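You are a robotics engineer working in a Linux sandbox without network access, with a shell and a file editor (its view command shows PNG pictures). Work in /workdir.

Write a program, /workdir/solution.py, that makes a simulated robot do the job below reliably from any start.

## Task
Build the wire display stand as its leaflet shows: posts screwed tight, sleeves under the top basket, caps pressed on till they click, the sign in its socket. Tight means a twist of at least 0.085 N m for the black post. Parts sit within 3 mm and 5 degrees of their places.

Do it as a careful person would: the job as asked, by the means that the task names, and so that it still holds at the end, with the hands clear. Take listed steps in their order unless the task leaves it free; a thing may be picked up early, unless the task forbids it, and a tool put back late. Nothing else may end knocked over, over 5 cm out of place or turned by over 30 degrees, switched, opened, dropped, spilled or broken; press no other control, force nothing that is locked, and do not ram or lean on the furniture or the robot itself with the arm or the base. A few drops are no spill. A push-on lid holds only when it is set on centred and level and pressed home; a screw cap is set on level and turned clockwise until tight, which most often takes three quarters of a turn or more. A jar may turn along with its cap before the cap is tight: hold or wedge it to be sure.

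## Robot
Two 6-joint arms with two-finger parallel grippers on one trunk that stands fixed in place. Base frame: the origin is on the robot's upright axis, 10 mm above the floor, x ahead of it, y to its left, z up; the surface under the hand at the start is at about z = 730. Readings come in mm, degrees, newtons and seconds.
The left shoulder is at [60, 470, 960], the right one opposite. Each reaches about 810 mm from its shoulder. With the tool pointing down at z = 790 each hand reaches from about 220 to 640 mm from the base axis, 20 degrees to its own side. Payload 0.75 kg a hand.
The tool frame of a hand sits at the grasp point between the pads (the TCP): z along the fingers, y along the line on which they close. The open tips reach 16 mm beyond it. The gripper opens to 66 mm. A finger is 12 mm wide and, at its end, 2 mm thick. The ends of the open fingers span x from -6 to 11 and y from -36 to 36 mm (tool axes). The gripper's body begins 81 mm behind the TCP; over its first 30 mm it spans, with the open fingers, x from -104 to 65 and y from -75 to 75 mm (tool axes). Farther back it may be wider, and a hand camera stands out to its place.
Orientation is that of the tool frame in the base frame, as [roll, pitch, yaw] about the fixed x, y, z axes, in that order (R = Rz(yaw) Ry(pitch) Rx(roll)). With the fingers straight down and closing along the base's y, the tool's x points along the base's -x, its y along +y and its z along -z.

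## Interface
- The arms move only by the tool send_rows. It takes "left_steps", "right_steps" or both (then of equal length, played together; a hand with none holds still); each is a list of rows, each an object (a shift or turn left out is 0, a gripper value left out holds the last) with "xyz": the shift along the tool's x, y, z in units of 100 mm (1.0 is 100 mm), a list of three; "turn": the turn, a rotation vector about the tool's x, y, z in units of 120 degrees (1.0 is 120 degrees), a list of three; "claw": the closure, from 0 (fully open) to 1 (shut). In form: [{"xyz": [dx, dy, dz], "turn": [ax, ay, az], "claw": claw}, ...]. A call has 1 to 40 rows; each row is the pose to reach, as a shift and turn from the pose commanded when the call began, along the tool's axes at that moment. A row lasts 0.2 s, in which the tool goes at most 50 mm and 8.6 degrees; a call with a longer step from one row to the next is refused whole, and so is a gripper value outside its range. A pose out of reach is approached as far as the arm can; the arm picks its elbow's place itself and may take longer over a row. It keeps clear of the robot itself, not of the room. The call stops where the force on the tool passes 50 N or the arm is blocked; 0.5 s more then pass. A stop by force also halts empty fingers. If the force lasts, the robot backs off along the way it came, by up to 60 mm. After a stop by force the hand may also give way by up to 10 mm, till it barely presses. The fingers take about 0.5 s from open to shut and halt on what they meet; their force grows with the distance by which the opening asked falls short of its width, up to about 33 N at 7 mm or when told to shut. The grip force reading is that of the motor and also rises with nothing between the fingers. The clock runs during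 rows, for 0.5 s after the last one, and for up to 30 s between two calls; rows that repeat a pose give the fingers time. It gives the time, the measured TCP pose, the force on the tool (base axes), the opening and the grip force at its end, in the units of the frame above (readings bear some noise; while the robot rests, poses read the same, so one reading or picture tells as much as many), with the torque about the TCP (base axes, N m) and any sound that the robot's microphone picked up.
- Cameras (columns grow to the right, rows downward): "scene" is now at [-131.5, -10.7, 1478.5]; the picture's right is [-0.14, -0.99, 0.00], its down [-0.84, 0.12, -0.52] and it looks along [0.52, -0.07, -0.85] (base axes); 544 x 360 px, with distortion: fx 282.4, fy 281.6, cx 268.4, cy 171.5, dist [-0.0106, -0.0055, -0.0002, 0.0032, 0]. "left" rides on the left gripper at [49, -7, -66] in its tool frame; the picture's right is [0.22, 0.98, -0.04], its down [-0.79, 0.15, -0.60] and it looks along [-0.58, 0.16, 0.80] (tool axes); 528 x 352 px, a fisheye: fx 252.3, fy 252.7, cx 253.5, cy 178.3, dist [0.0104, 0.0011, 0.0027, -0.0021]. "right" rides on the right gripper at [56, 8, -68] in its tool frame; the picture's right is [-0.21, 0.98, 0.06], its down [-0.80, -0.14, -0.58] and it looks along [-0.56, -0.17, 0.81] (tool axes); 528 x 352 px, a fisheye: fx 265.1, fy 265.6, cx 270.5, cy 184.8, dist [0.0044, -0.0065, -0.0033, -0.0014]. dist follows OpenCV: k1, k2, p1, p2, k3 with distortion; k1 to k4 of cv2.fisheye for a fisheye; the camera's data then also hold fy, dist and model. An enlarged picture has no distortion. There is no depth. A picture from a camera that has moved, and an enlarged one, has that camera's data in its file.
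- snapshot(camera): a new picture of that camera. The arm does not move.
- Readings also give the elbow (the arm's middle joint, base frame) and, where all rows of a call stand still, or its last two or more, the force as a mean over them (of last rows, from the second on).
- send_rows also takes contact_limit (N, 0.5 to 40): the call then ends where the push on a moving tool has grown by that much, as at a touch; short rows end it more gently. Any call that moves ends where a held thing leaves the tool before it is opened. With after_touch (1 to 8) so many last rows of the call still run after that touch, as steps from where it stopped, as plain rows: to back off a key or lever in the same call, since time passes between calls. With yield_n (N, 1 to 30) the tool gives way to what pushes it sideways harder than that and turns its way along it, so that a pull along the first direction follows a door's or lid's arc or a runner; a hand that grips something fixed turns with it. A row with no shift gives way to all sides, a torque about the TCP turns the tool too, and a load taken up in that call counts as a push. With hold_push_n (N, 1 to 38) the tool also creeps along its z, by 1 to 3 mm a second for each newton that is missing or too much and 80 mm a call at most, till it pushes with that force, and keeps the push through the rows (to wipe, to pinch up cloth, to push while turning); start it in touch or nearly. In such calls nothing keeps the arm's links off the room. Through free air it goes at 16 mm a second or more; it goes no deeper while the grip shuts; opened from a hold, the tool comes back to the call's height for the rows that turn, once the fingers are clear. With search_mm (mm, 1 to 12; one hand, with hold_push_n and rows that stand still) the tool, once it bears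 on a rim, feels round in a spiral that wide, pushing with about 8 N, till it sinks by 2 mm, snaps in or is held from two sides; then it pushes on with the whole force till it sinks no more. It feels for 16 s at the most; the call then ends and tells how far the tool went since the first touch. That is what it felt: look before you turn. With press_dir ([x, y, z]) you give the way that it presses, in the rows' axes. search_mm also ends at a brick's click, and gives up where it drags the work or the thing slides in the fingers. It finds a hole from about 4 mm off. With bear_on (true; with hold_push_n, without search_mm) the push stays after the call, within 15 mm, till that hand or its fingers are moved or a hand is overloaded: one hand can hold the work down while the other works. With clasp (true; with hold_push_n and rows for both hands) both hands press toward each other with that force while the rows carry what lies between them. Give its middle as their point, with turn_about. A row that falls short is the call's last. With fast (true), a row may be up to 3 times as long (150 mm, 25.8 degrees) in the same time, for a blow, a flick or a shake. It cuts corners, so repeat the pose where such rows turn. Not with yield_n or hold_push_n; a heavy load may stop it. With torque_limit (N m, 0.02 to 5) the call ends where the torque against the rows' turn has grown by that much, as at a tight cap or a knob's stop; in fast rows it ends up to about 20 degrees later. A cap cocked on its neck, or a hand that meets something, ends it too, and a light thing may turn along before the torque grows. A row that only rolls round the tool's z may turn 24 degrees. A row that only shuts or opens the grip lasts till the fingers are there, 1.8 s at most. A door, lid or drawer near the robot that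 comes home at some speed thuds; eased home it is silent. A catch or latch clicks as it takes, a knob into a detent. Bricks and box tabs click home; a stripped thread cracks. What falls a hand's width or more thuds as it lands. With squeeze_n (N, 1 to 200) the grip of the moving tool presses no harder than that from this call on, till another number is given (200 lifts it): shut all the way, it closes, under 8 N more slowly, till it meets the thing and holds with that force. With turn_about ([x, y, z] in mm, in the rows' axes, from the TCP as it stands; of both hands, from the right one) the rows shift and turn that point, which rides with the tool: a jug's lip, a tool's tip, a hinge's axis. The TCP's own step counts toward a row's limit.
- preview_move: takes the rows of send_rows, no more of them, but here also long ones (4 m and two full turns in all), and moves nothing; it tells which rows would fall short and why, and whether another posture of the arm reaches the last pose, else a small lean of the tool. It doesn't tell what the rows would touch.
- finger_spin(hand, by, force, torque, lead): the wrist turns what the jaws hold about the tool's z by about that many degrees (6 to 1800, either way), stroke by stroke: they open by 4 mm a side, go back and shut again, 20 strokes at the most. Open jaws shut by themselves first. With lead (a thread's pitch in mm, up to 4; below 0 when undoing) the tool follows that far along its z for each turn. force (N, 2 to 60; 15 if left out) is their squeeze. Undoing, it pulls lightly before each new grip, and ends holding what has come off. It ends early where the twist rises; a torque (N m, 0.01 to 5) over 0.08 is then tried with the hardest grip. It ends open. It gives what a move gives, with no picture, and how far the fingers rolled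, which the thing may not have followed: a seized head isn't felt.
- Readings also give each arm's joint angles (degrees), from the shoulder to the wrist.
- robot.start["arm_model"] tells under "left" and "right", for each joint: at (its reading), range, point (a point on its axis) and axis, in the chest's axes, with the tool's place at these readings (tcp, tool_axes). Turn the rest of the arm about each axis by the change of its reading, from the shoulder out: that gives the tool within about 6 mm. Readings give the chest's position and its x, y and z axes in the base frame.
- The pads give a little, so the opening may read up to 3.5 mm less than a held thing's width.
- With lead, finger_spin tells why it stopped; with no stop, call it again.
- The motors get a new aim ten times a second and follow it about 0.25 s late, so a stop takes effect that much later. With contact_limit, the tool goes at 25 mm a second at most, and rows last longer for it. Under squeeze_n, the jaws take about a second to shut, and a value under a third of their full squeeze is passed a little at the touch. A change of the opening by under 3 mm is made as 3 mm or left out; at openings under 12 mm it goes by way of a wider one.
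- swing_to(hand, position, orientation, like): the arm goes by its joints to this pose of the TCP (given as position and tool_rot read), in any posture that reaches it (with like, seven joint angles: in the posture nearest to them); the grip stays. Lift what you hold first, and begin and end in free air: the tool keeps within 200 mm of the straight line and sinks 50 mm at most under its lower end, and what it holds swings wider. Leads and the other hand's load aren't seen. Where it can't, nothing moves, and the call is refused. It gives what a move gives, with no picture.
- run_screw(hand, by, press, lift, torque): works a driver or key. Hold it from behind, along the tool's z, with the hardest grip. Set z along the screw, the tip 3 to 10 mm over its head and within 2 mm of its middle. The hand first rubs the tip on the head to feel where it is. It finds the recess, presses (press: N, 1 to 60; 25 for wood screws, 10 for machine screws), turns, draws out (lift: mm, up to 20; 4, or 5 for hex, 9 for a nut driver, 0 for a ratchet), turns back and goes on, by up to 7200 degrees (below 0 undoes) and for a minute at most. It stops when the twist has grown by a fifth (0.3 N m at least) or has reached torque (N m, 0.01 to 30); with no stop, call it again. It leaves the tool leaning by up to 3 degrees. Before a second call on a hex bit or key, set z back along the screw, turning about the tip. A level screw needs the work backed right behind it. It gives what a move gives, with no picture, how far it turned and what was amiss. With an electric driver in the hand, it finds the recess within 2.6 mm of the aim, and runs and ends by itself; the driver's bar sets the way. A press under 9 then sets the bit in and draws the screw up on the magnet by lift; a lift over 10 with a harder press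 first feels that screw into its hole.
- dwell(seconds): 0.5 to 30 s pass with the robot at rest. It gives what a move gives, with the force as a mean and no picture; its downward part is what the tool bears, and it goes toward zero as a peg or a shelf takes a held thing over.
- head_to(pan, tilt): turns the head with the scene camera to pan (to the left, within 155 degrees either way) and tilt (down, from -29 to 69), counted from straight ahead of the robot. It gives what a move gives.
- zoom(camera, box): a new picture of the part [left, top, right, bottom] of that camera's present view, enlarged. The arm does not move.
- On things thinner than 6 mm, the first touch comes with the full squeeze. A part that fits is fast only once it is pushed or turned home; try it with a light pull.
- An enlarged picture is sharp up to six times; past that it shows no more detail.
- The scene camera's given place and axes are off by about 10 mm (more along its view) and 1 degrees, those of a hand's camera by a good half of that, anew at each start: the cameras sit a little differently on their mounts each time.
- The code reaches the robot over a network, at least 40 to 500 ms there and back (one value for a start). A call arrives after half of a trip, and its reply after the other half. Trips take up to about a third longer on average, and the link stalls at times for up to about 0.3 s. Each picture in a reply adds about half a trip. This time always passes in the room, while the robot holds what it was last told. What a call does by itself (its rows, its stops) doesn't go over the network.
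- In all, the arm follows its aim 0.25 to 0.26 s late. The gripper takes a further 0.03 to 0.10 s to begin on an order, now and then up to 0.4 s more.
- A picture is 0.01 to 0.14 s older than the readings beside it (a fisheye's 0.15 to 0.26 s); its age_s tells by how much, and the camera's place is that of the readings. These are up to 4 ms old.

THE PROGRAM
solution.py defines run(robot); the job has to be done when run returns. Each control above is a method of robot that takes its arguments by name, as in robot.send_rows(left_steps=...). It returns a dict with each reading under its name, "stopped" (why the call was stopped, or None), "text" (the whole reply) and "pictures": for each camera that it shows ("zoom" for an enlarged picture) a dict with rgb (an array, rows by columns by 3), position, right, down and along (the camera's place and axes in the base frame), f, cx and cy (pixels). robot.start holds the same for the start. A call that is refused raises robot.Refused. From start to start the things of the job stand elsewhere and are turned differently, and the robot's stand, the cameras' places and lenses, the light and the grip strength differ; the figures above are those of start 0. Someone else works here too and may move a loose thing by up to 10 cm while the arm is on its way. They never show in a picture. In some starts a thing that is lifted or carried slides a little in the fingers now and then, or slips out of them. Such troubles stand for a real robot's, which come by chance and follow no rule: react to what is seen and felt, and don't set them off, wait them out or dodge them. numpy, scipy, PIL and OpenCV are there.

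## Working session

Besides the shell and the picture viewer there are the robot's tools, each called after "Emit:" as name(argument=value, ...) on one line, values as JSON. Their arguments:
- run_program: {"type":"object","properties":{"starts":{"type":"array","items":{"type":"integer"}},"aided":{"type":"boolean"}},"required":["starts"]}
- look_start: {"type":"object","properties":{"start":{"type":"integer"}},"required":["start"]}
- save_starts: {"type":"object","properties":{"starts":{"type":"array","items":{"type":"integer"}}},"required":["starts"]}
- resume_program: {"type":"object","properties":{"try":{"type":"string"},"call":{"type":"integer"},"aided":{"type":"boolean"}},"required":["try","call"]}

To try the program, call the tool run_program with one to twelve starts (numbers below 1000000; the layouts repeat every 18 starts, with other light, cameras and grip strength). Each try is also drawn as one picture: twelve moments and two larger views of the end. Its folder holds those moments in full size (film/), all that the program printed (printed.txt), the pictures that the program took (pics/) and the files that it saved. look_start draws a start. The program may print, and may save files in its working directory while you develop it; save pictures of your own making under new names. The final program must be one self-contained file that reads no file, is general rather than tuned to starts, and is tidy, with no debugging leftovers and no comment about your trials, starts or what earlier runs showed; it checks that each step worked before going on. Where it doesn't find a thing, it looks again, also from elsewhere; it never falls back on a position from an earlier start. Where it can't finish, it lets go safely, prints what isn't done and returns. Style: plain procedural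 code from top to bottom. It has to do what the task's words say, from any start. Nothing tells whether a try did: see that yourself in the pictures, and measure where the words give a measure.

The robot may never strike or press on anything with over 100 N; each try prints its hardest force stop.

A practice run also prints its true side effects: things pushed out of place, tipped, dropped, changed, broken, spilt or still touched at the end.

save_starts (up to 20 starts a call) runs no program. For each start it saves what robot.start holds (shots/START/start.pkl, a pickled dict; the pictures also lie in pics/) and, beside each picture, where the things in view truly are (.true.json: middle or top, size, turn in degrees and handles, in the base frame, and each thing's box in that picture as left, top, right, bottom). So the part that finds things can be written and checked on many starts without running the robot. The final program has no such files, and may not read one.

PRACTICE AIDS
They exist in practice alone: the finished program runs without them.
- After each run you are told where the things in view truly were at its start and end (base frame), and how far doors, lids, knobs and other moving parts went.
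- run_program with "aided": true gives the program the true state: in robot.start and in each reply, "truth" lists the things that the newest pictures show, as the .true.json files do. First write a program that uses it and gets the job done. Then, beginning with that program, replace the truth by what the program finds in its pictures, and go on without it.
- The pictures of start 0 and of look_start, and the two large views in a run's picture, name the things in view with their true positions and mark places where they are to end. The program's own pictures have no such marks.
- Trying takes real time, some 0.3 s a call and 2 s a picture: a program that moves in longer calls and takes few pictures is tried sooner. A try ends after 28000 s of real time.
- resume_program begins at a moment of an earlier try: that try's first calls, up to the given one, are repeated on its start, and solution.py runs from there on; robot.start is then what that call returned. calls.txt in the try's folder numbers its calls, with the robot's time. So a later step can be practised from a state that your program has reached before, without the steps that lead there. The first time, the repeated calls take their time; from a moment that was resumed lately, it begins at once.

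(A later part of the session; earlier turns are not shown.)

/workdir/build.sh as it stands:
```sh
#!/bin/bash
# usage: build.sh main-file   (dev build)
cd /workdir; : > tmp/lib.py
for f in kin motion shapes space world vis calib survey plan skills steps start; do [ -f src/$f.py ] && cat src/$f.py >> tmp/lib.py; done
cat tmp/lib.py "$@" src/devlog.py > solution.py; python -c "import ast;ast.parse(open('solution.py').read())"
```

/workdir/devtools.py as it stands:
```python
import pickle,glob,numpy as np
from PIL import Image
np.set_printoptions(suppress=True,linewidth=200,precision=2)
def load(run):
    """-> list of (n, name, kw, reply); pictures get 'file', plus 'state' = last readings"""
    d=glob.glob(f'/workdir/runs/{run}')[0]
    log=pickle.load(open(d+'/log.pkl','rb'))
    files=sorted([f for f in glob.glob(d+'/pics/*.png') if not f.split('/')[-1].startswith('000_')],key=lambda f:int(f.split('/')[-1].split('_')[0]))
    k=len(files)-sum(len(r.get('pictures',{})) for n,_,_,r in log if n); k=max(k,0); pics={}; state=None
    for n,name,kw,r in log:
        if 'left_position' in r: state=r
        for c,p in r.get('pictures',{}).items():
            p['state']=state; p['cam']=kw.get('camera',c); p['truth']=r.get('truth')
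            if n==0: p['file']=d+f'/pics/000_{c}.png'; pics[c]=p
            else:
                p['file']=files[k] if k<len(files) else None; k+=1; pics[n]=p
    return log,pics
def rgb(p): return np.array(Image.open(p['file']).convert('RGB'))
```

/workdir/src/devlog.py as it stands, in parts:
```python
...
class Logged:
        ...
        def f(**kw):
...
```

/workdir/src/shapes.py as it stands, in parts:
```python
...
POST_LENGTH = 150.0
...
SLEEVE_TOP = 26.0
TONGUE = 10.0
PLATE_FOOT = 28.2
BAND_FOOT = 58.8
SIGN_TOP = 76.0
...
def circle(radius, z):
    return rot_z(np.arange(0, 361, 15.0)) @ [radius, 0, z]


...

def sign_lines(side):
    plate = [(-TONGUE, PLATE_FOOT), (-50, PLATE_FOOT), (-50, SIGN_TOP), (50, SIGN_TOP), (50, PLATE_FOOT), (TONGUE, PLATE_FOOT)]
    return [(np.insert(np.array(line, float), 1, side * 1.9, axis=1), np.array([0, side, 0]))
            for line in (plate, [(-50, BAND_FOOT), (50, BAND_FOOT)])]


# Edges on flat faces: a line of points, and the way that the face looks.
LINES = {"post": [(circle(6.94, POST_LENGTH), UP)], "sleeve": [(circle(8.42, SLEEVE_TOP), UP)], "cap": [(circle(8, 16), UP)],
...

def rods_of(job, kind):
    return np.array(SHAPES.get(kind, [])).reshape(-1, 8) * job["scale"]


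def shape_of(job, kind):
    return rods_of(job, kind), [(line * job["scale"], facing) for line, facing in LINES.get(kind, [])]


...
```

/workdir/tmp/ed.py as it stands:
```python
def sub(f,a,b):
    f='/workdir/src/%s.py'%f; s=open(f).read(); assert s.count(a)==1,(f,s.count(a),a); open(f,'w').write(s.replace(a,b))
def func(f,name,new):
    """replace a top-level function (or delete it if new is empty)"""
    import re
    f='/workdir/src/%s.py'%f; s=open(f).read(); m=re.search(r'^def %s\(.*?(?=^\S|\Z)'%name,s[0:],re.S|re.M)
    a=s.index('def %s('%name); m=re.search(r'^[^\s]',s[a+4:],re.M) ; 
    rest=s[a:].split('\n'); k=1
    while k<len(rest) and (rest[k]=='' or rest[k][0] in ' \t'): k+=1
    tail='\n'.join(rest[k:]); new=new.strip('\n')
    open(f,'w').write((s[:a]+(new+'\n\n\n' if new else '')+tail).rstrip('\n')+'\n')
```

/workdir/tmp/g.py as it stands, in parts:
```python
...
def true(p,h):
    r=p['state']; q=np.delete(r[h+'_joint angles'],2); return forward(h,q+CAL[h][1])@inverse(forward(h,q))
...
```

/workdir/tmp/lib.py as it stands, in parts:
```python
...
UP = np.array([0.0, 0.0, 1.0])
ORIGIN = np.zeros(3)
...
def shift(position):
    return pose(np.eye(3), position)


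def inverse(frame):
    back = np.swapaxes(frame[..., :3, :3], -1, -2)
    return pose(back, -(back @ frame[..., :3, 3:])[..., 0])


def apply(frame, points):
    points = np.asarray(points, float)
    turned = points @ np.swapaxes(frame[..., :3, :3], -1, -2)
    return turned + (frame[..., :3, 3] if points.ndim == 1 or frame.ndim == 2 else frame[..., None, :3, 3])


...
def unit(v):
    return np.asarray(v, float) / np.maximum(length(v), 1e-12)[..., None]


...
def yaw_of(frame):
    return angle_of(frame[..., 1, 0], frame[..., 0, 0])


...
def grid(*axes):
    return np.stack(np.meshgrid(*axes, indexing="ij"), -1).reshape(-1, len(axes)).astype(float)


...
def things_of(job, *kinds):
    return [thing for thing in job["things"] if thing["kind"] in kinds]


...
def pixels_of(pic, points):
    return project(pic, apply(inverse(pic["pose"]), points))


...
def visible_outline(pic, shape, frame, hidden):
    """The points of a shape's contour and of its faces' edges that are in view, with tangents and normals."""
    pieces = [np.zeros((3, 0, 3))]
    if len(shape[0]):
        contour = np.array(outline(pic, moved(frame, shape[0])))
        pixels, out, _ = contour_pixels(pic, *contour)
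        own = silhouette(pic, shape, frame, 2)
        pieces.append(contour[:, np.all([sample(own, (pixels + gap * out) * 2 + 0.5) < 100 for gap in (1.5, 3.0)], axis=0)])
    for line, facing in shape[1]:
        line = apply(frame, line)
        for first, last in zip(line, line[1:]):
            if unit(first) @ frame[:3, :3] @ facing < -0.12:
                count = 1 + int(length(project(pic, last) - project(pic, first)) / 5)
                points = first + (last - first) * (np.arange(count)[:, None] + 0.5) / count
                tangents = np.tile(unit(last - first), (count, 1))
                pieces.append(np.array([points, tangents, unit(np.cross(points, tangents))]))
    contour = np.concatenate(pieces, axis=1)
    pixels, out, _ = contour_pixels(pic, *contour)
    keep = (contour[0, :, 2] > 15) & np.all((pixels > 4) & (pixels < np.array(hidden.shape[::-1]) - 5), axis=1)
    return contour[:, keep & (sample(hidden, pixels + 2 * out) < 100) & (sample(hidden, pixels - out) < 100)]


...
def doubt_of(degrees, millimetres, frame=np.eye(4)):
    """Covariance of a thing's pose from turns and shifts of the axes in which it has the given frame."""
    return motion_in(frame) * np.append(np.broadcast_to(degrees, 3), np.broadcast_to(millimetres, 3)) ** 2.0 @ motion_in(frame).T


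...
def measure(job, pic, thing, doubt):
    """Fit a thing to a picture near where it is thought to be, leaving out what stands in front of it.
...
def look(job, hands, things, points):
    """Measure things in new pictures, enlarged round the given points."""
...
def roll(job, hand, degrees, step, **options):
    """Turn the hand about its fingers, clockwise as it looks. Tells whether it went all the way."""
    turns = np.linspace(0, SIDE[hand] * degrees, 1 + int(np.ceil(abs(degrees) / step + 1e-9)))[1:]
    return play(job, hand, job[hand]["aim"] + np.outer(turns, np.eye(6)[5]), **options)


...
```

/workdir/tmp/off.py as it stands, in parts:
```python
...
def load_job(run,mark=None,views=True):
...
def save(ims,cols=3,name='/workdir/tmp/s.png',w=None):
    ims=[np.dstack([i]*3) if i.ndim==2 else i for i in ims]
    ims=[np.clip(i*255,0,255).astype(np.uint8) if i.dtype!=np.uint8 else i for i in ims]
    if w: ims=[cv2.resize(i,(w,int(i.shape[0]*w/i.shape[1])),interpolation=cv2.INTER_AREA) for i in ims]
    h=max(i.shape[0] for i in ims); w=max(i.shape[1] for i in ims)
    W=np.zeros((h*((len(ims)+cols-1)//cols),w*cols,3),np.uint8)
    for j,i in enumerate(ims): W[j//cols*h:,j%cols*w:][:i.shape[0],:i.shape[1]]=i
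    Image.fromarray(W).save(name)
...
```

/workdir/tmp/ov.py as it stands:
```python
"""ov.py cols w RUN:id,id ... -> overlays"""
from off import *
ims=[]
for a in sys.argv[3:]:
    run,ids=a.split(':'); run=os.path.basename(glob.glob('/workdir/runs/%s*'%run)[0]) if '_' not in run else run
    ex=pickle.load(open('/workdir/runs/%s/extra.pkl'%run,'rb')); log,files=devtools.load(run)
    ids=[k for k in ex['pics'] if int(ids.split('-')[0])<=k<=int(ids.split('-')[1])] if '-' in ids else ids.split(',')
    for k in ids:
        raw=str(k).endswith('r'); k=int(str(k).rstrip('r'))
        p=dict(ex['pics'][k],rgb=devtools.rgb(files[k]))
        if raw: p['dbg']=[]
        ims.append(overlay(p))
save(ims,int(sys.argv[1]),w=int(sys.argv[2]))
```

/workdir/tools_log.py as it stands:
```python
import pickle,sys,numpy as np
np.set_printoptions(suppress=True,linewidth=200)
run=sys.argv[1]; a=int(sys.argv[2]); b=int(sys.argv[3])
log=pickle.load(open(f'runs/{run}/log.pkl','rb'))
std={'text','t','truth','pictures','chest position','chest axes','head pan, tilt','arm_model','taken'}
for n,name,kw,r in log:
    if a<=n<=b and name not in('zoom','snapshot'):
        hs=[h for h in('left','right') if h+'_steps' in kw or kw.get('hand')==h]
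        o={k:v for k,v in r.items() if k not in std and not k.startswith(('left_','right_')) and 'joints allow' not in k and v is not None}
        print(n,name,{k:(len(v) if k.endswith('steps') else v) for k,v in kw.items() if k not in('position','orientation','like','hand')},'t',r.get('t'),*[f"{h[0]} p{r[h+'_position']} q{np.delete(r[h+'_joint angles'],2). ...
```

Emit:
resume_program(try="034_start16", call=912)

```text
start 16: the program ran to its end; ended at 1536 s after 241 calls; force stops 0; side effects: none; picture: runs/036_start16/film.png
truly, at the start (base frame, mm): stand base middle [618.0, -111.0, 774.0], turned -110.0 degrees; top basket middle [450.0, -95.0, 754.0], turned -103.0 degrees; price sign middle [529.0, -288.0, 781.0], turned -90.0 degrees; tapered sleeve middle [337.0, -140.0, 755.0], turned 176.0 degrees; tapered sleeve middle [643.0, -355.0, 755.0], turned -76.0 degrees; tapered sleeve middle [605.0, -325.0, 755.0], turned -111.0 degrees; tapered sleeve middle [440.0, -371.0, 755.0], turned 42.0 degrees; black post middle [453.0, 198.0, 816.0], turned -25.0 degrees; post cap middle [479.0, -382.0, 750.0], turned -57.0 degrees; black post middle [503.0, 194.0, 816.0], turned -84.0 degrees; post cap middle [615.0, -264.0, 750.0], turned -34.0 degrees; black post middle [554.0, 190.0, 816.0], turned 34.0 degrees; post cap middle [562.0, -266.0, 752.0], turned -125.0 degrees; black post middle [605.0, 186.0, 816.0], turned 1.0 degrees; post cap middle [326.0, -264.0, 750.0], turned 157.0 degrees; desk lamp middle [495.0, -540.0, 1130.0], turned -137.0 degrees
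truly, at the end (base frame, mm): stand base middle [389.0, 22.0, 774.0], turned -94.0 degrees; top basket middle [390.0, 22.0, 901.0], turned -94.0 degrees; price sign middle [600.0, 11.0, 744.0], turned 137.0 degrees; tapered sleeve middle [452.0, 121.0, 899.0], turned -177.0 degrees; tapered sleeve middle [439.0, -83.0, 899.0], turned -34.0 degrees; tapered sleeve middle [340.0, 128.0, 899.0], turned -162.0 degrees; black post middle [327.0, -76.0, 866.0], turned 146.0 degrees; post cap middle [451.0, 120.0, 934.0], turned 62.0 degrees; black post middle [340.0, 128.0, 866.0], turned 117.0 degrees; post cap middle [340.0, 128.0, 934.0], turned 46.0 degrees; black post middle [451.0, 120.0, 866.0], turned -149.0 degrees; black post middle [438.0, -83.0, 866.0], turned 168.0 degrees; post cap middle [438.0, -83.0, 934.0], turned 161.0 degrees; post holder middle [529.0, 192.0, 757.0], turned -95.0 degrees; cork parts board middle [453.0, -288.0, 751.0], turned -90.0 degrees; red tray middle [375.0, 398.0, 748.0], turned -69.0 degrees
real 345 s, cpu 19 s
```

```bash
cd /workdir; awk '/MARK cap2/{f=1} f||!/  fit/' runs/036*/notes.txt | head -150
```

```text
0 fetch cap 3 right 1.09 4.00
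9 close in cap [-0.44  0.65 -1.32]
10 grip right cap 19.60 [0.29 0.   1.35]
11 MARK has-cap3
34 probe cap 0 [-0.39  0.06  2.59] [-0.17 -0.5  -3.76] [-1.6  0.   2.2]
37 seen [-0.26 -0.25 -3.8 ] [-0.39  0.42 -0.15]
42 placed cap [0.69 1.69 0.21]
42 MARK on-cap3
52 press 10 [-0.16 -0.34  0.06] [-3.4 -5.4  7.7] False
53 press 16 [-0.2  -0.73  0.2 ] [-3.  -6.7 12. ] False
54 press 22 [-0.42 -0.97  0.57] [-3.3 -4.6 17.2] False
55 press 28 [-0.74 -1.3   0.69] [-4.3 -6.1 21.5] False
56 press 34 [-1.12 -1.75  0.8 ] [-4.6 -5.6 28.3] False
57 heard: snap
57 press 40 [-1.4  -2.38 -0.17] [ -6.8 -11.6  31.1] True
62 pressed [ True  True] [0.99 0.53 0.07]
62 MARK cap3
62 fetch cap 1 right 5.63 44.00
73 close in cap [ 0.31  1.05 -0.92]
74 grip right cap 19.60 [1.18 0.   0.14]
75 MARK has-cap1
96 probe cap 0 [-0.25 -0.27  4.05] [-0.53 -0.66 -4.57] [-1.6 -1.9  1.9]
99 seen [-0.48 -0.54 -5.06] [-0.04  0.71 -0.39]
104 placed cap [0.85 1.4  0.34]
104 MARK on-cap1
114 press 10 [0.01 0.73 1.44] [ 1.7 -0.1  9.6] False
115 press 16 [0.55 0.32 2.77] [-1.8  1.  13.1] False
116 press 22 [0.64 0.09 4.1 ] [-4.9  4.6 17.8] False
117 press 28 [ 0.55 -0.19  5.06] [-6.4  5.9 21.7] False
118 heard: snap
118 press 34 [ 0.84 -0.16  5.67] [-1.6  0.6 28.6] True
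123 pressed [ True  True] [1.01 0.11 0.12]
123 MARK cap1
123 fetch cap 2 right 2.50 28.00
135 close in cap [-0.15  0.54 -0.38]
136 grip right cap 18.90 [0.43 0.   0.2 ]
137 MARK has-cap2
161 probe cap 0 [-1.09  0.06  1.41] [ 0.35 -0.61 -8.53] [2.4 4.4 5.6]
164 seen [ 0.02 -0.62 -8.08] [-0.62  0.23  0.38]
169 placed cap [0.53 1.42 0.2 ]
169 MARK on-cap2
180 press 10 [ 0.97 -0.57  0.54] [ 2.5 -3.1 12.1] False
181 press 16 [ 1.18 -0.82  1.51] [ 2.6 -3.3 16.4] False
182 press 22 [ 1.2  -0.97  2.54] [-1.5  2.4 18.5] False
183 heard: snap
183 press 28 [ 0.89 -1.33  2.39] [-3.3  4.8 24.1] True
188 pressed [ True  True] [0.93 0.16 0.08]
188 MARK cap2
188 fetch sign 0 right 2.34 28.00
195   fit 195 sign 0.68 119 [-0.96 -0.75  2.21] [ 0.    1.14 -0.09]
198   fit 198 sign 0.62 114 [-0.29  0.29  0.12] [ 0.52 -0.6  -0.52]
199 close in sign [ 0.93 -0.02 -1.1 ]
200 grip right sign 2.40 [-0.51 -0.    0.98]
201 MARK has-sign0
203   fit 203 sign 0.15 11 [-0.02  0.04 -0.05] [-0.   -0.08 -0.09]
204 refused it found no way there; nothing moved
207 refused it found no way there; nothing moved
215   fit 214 sign 0.76 66 [-0.04  2.59 -0.05] [-2.81 -3.   -3.06]
215   fit 214 basket 0.89 308 [-0.02 -0.04 -0.11] [-0.71  0.63 -0.87]
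215   fit 215 sign 0.58 52 [ 1.62 -4.41 -0.22] [ 8.14  3.75 -1.94]
215   fit 215 basket 0.88 743 [ 0.08  0.02 -0.04] [ 0.75 -0.19 -1.05]
219   fit 218 sign 0.67 66 [-0.57  3.03  0.14] [-3.5  -0.33 -3.62]
219   fit 218 basket 0.92 452 [-0.03 -0.09 -0.01] [ 0.56  0.07 -0.54]
219   fit 219 sign 0.50 57 [1.11 0.27 0.32] [0.2  1.92 0.07]
219   fit 219 basket 0.88 731 [ 0.02 -0.05  0.02] [ 1.43 -0.83 -0.23]
223   fit 222 sign 0.79 76 [ 0.13 -2.13 -0.1 ] [2.44 1.29 3.12]
223   fit 222 basket 0.92 492 [-0.08 -0.08  0.02] [-0.15 -0.18 -0.  ]
223   fit 223 sign 0.46 68 [ 0.73 -2.04  2.1 ] [2.34 1.65 1.13]
223   fit 223 basket 0.88 730 [ 0.02 -0.03  0.01] [ 0.88 -0.91  0.26]
232 probe sign 0 [-2.14 -1.03  2.52] [  2.49  -0.89 -10.9 ] [ -9.3 -10.8  -2.9]
235   fit 234 sign 0.53 50 [ 0.19  0.05 -0.81] [ 0.22 -0.25  0.07]
235   fit 234 basket 0.83 483 [-0.1  -0.13 -0.01] [ 0.07 -0.11 -0.05]
235   fit 235 sign 0.47 112 [0.33 0.29 0.1 ] [ 0.92  0.22 -0.14]
235   fit 235 basket 0.88 729 [-0.03 -0.06  0.04] [ 1.04 -0.76  0.31]
235 seen [  1.22   0.33 -11.09] [-1.25  0.62 -0.5 ]
236 down [ 1.57 -0.34 -1.79] [11.5 13.   1.1]
237 heard: thud
241   fit 240 sign 0.73 136 [-1.66  0.23  0.24] [ 0.14  0.73 -0.28]
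241   fit 240 basket 0.87 555 [ 0.01 -0.17  0.01] [-0.07 -0.06  0.56]
241   fit 241 sign 0.24 81 [ 0.85  0.08 -0.35] [ 1.93 -2.1   8.89]
241   fit 241 basket 0.88 726 [ 0.01 -0.11  0.08] [ 0.88 -0.79  0.37]
241 placed sign [ 1.79 -2.41  1.43]
241 MARK on-sign0
241 MARK sign0
```

```bash
cd /workdir/tmp; python ov.py 4 400 036:195,198,203,214,215,222,223,234,235r,240,241,241r
```

```text
(no output)
```

View /workdir/tmp/s.png

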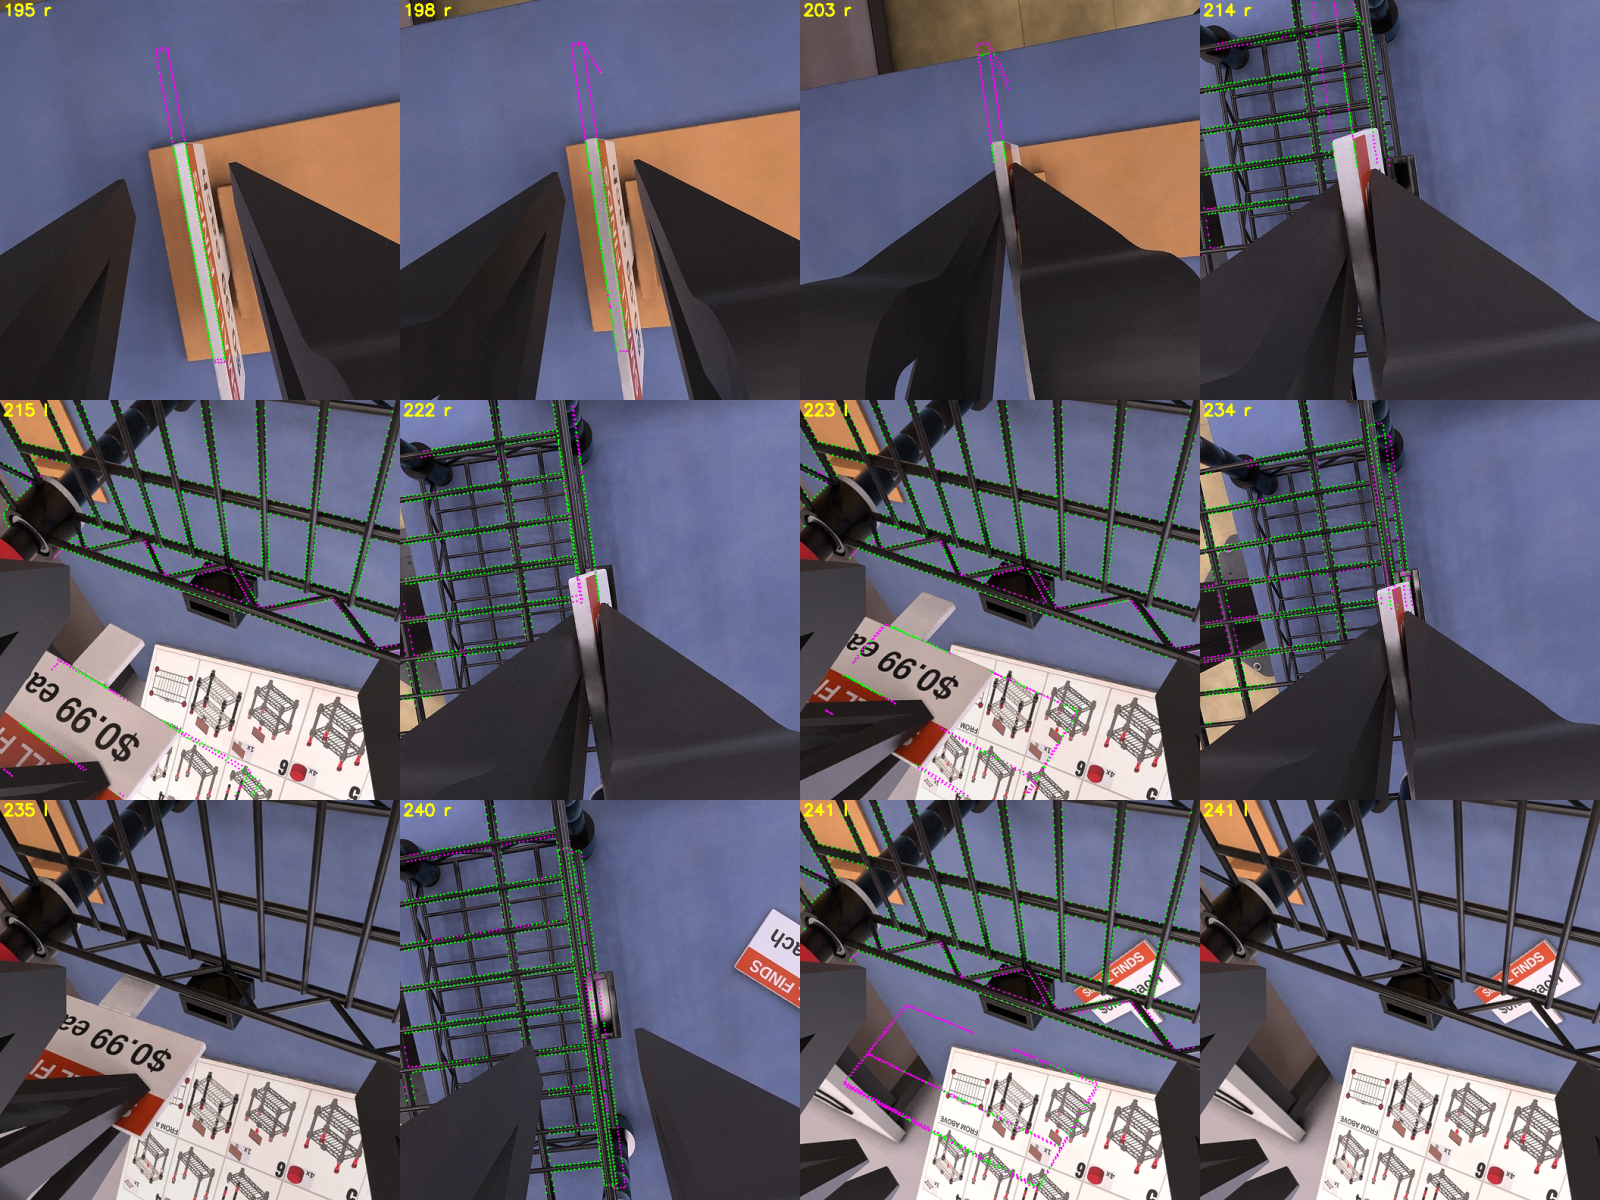

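```bash
cd /workdir/tmp; cat > u3.py <<'E'
from off import *
job=load_job('036_start16','cap2',False)
s=things_of(job,'sign')[0]; print(s['pose'][:3,3],yaw_of(s['pose']),job['base']['pose'][:3,3],job['scale'])
job=load_job('036_start16','has-sign0',False); s=things_of(job,'sign')[0]
ims=[]
for k,own in ((215,214),(223,222)):
    p=job['pic'](k); s['pose']=job['pic'](own)['tool']@s['held']
    best=max((measure(job,p,dict(s,pose=s['pose']@shift([dx,0,0])),doubt_of(2,(5,2,3))) for dx in (-30,30)),key=lambda f:f['share'])
    print(best['share'],(inverse(s['pose'])@best['pose'])[:3,3]); F=best['pose']
    im=cv2.resize(p['rgb'],None,fx=4,fy=4,interpolation=cv2.INTER_CUBIC)
    for y in (-1.9,1.9):
        px=pixels_of(p,apply(F,np.array([[-10,y,28.2],[-10,y,0],[10,y,0],[10,y,28.2]])*job['scale']))
        cv2.polylines(im,[np.int32((px+.5)*4*8)],False,(0,255,0) if y>0 else (255,0,0),1,shift=3)
    c=np.int32(px.mean(0)*4); ims.append(im[max(c[1]-300,0):c[1]+300,max(c[0]-300,0):c[0]+300])
save(ims,2)
E
python u3.py; cd ..; python tools_log.py 036_start16 1 12 | cut -c1-200;  python tools_log.py 036_start16 63 78 | cut -c1-200
```

```text
[ 526.61 -317.27  749.15] -93.0 [390.69  22.34 745.58] 0.9252548603026718
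0.34818253 [23.95  0.98 -2.3 ]
0.43101606 [33.69 -0.23 -3.1 ]
1 send_rows {'right_steps': 1, 'squeeze_n': 200} t 1259.8 r p[441.3,-76.2,992.0] q[47.7,45.5,32.2,-4.9,102.5,3.6] F[-10.6,-10.5,-3.7] M[0.2,-0.11,0.05] w35.0 g0.0 {}
2 swing_to {} t 1260.8 r p[510.1,-145.8,986.3] q[40.8,45.4,34.5,-14.2,99.2,9.4] F[1.7,2.4,2.2] M[-0.05,0.2,-0.02] w35.0 g0.1 {}
3 swing_to {} t 1262.1 r p[567.2,-269.1,814.0] q[23.1,51.0,56.3,-4.0,76.1,20.1] F[0.4,0.0,2.7] M[-0.11,0.08,0.01] w35.0 g0.0 {}
4 dwell {'seconds': 0.5} t 1263.2 {}
6 send_rows {'right_steps': 6} t 1265.3 r p[564.8,-264.1,780.8] q[23.6,54.1,56.9,-3.9,72.7,20.1] F[-1.0,-0.5,2.6] M[-0.05,0.18,0.03] w35.0 g0.0 {}
7 dwell {'seconds': 0.5} t 1266.4 {}
9 send_rows {'right_steps': 5} t 1268.3 r p[565.8,-263.4,763.4] q[23.6,55.7,57.5,-3.9,70.1,19.9] F[0.6,0.2,2.6] M[-0.06,0.18,-0.01] w35.0 g0.0 {}
10 send_rows {'right_steps': 1, 'squeeze_n': 200} t 1269.4 r p[565.7,-263.6,762.9] q[23.6,55.7,57.5,-4.0,70.1,20.0] F[-4.7,-2.4,3.7] M[0.12,-0.05,-0.02] w19.6 g30.9 {}
11 send_rows {'right_steps': 9} t 1271.8 r p[567.7,-263.1,815.2] q[23.6,51.6,55.1,-3.9,76.7,20.1] F[2.4,1.3,-5.5] M[0.11,-0.14,0.01] w19.6 g30.6 {}
12 dwell {'seconds': 0.5} t 1272.9 {}
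63 send_rows {'right_steps': 1, 'squeeze_n': 200} t 1329.1 r p[332.1,-71.2,1011.7] q[57.7,25.4,63.6,-4.7,90.9,3.9] F[-1.4,-2.1,-2.3] M[0.16,-0.03,0.05] w35.0 g0.0 {}
64 swing_to {} t 1331.6 r p[486.0,-361.8,820.8] q[33.6,32.0,106.6,-59.6,57.4,132.4] F[0.0,1.0,2.3] M[-0.09,0.04,-0.16] w35.0 g0.1 {}
65 dwell {'seconds': 0.5} t 1332.7 {}
67 send_rows {'right_steps': 7} t 1335.0 r p[485.5,-361.6,787.0] q[33.6,36.7,106.6,-62.6,54.8,137.5] F[-2.6,-0.9,4.1] M[-0.11,0.02,-0.15] w35.0 g0.0 {}
68 dwell {'seconds': 0.5} t 1336.1 {}
70 send_rows {'right_steps': 6} t 1338.1 r p[483.8,-362.1,766.4] q[33.6,39.7,106.3,-63.9,53.6,140.0] F[-7.2,-3.7,6.9] M[0.12,0.05,0.01] w34.6 g0.2 {}
71 send_rows {'right_steps': 1} t 1339.0 r p[483.9,-362.1,766.3] q[33.5,39.7,106.3,-63.9,53.5,140.0] F[0.2,1.5,2.4] M[-0.16,0.0,-0.16] w34.6 g0.1 {}
72 send_rows {'right_steps': 1} t 1339.8 r p[483.9,-362.1,766.3] q[33.5,39.7,106.3,-63.9,53.5,140.0] F[-1.6,-0.1,3.9] M[-0.15,0.0,-0.15] w34.6 g0.0 {}
73 send_rows {'right_steps': 1} t 1340.6 r p[484.1,-362.1,766.3] q[33.5,39.7,106.3,-63.8,53.4,139.9] F[-1.8,1.3,4.5] M[-0.27,0.08,-0.11] w35.0 g0.1 {}
74 send_rows {'right_steps': 1, 'squeeze_n': 200} t 1341.6 r p[484.7,-361.2,766.3] q[33.5,39.5,106.3,-63.9,53.0,139.6] F[0.0,0.7,3.5] M[-0.26,0.11,-0.18] w19.6 g31.0 {}
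75 send_rows {'right_steps': 9} t 1344.0 r p[485.0,-361.7,819.7] q[33.5,31.7,107.2,-59.8,56.5,132.4] F[5.1,3.1,-4.6] M[0.02,0.05,-0.04] w19.6 g31.0 {}
76 dwell {'seconds': 0.5} t 1345.2 {}
78 swing_to {} t 1346.7 r p[470.1,-308.4,864.1] q[38.9,25.2,104.7,-50.4,59.1,134.1] F[1.0,0.4,-5.9] M[0.12,-0.06,0.16] w19.6 g30.7 {}
```

View /workdir/tmp/s.png

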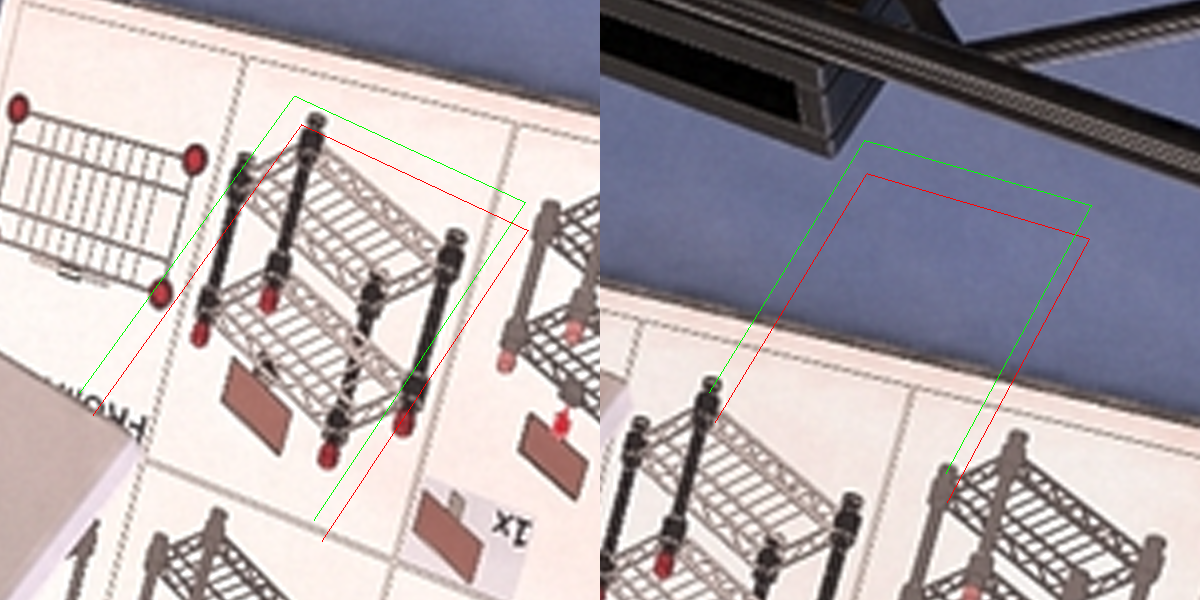

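```bash
cd /workdir/tmp; cat > e.py <<'E'
from ed import *
func('shapes','sign_lines','''
def box_edges(low, high):
    """The twelve edges of a box, each with the ways that the faces on both sides of it look."""
    middle, half = np.add(low, high) / 2, np.subtract(high, low) / 2
    return [(middle + half * (one * first + other * second + np.outer((-1, 1), along)), one * first, other * second)
            for along, first, second in (np.roll(np.eye(3), k, axis=0) for k in range(3)) for one, other in grid((-1, 1), (-1, 1))]


def sign_lines():
    band = [(grid((-50, 50), (2 * side,), (z,)), [0, side, 0], ORIGIN) for side in (1, -1) for z in (BAND_FOOT, SIGN_TOP)]
    return band + box_edges((-50, -2, PLATE_FOOT), (50, 2, SIGN_TOP)) + box_edges((-TONGUE, -2, 0), (TONGUE, 2, PLATE_FOOT))
''')
func('shapes','oblong','')
s=open('../src/shapes.py').read()
a=s.index('# Edges on flat faces'); b=s.index('def rods_of')
s=s[:a]+'''# Lines of points that show where just one of the two faces beside them looks toward the camera.
LINES = {"post": [(circle(6.94, POST_LENGTH), UP, ORIGIN)], "sleeve": [(circle(8.42, SLEEVE_TOP), UP, ORIGIN)],
         "cap": [(circle(8, 16), UP, ORIGIN)], "sign": sign_lines()}


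'''+s[b:]
s=s.replace('[(line * job["scale"], facing) for line, facing in','[(line * job["scale"], np.array(faces)) for line, *faces in')
open('../src/shapes.py','w').write(s)
sub('vis','''    for line, facing in shape[1]:''','''    for line, faces in shape[1]:''')
sub('vis','''            if unit(first) @ frame[:3, :3] @ facing < -0.12:''','''            if np.sum(faces @ frame[:3, :3].T @ unit(first) < (0.0 if faces[1].any() else -0.12)) == 1:''')
E
python e.py; cd ..; ./build.sh; cd tmp; cat > u3.py <<'E'
from off import *
job=load_job('036_start16','has-sign0',False); s=things_of(job,'sign')[0]
ims=[]
for k,own in ((215,214),(223,222)):
    p=job['pic'](k); s['pose']=job['pic'](own)['tool']@s['held']; ims.append(cv2.resize(p['hidden'],(600,600))); p['hidden']*=0
    best=max((measure(job,p,dict(s,pose=s['pose']@shift([dx,0,0])),doubt_of(2,(5,2,3))) for dx in (-30,)),key=lambda f:f['share'])
    print(best['share'],(inverse(s['pose'])@best['pose'])[:3,3]); F=best['pose']
    im=cv2.resize(p['rgb'],None,fx=4,fy=4,interpolation=cv2.INTER_CUBIC)
    for y in (-2,2):
        px=pixels_of(p,apply(F,np.array([[-10,y,28.2],[-10,y,0],[10,y,0],[10,y,28.2]])*job['scale']))
        cv2.polylines(im,[np.int32((px+.5)*4*8)],False,(0,255,0) if y>0 else (255,0,0),1,shift=3)
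    c=np.int32(px.mean(0)*4); ims.append(im[max(c[1]-300,0):c[1]+300,max(c[0]-300,0):c[0]+300])
save(ims,4,w=450)
import json
J=pickle.load(open('jobs.pkl','rb'))
for k,j in J.items() if isinstance(J,dict) else enumerate(J):
    T=[t for f in glob.glob(f'/workdir/shots/{k}/pics/*true.json') for t in json.load(open(f))['things'] if t['name']=='price sign']
    s=things_of(j,'sign')[0]
    if T: print(k,apply(inverse(s['pose']),T[0]['centre'])[:2],yaw_of(s['pose'])-T[0]['yaw'],end=' | ')
E
python u3.py
```

```text
0.35727847 [-28.21  -1.72  -4.36]
0.3154347 [-27.14  -1.59  -4.19]
0 [ 3.34 -2.54] 2.0 | 1 [2.15 0.33] -5.000000000000014 | 2 [-3.73 -2.43] 3.0 | 3 [-0.35  2.54] 0.9999999999999858 | 4 [ 3.1  -1.84] 0.0 | 5 [6.48 1.63] 1.0 | 6 [-9.26 -0.57] 1.0 | 7 [-2.6  -5.33] 2.0 | 8 [ 4.72 -1.66] 1.9999999999999858 | 9 [1.68 5.03] 0.0 | 10 [0.35 3.79] 0.0 | 11 [ 0.9  -0.21] 1.0 | 12 [-7.59 -1.48] 2.0 | 13 [-5.02 -1.48] 1.0 | 14 [3.9  3.79] -3.0 | 15 [3.06 5.54] 1.0 | 16 [-0.  0.] -3.0 | 17 [ 0.17 -2.96] 2.0 | 
```

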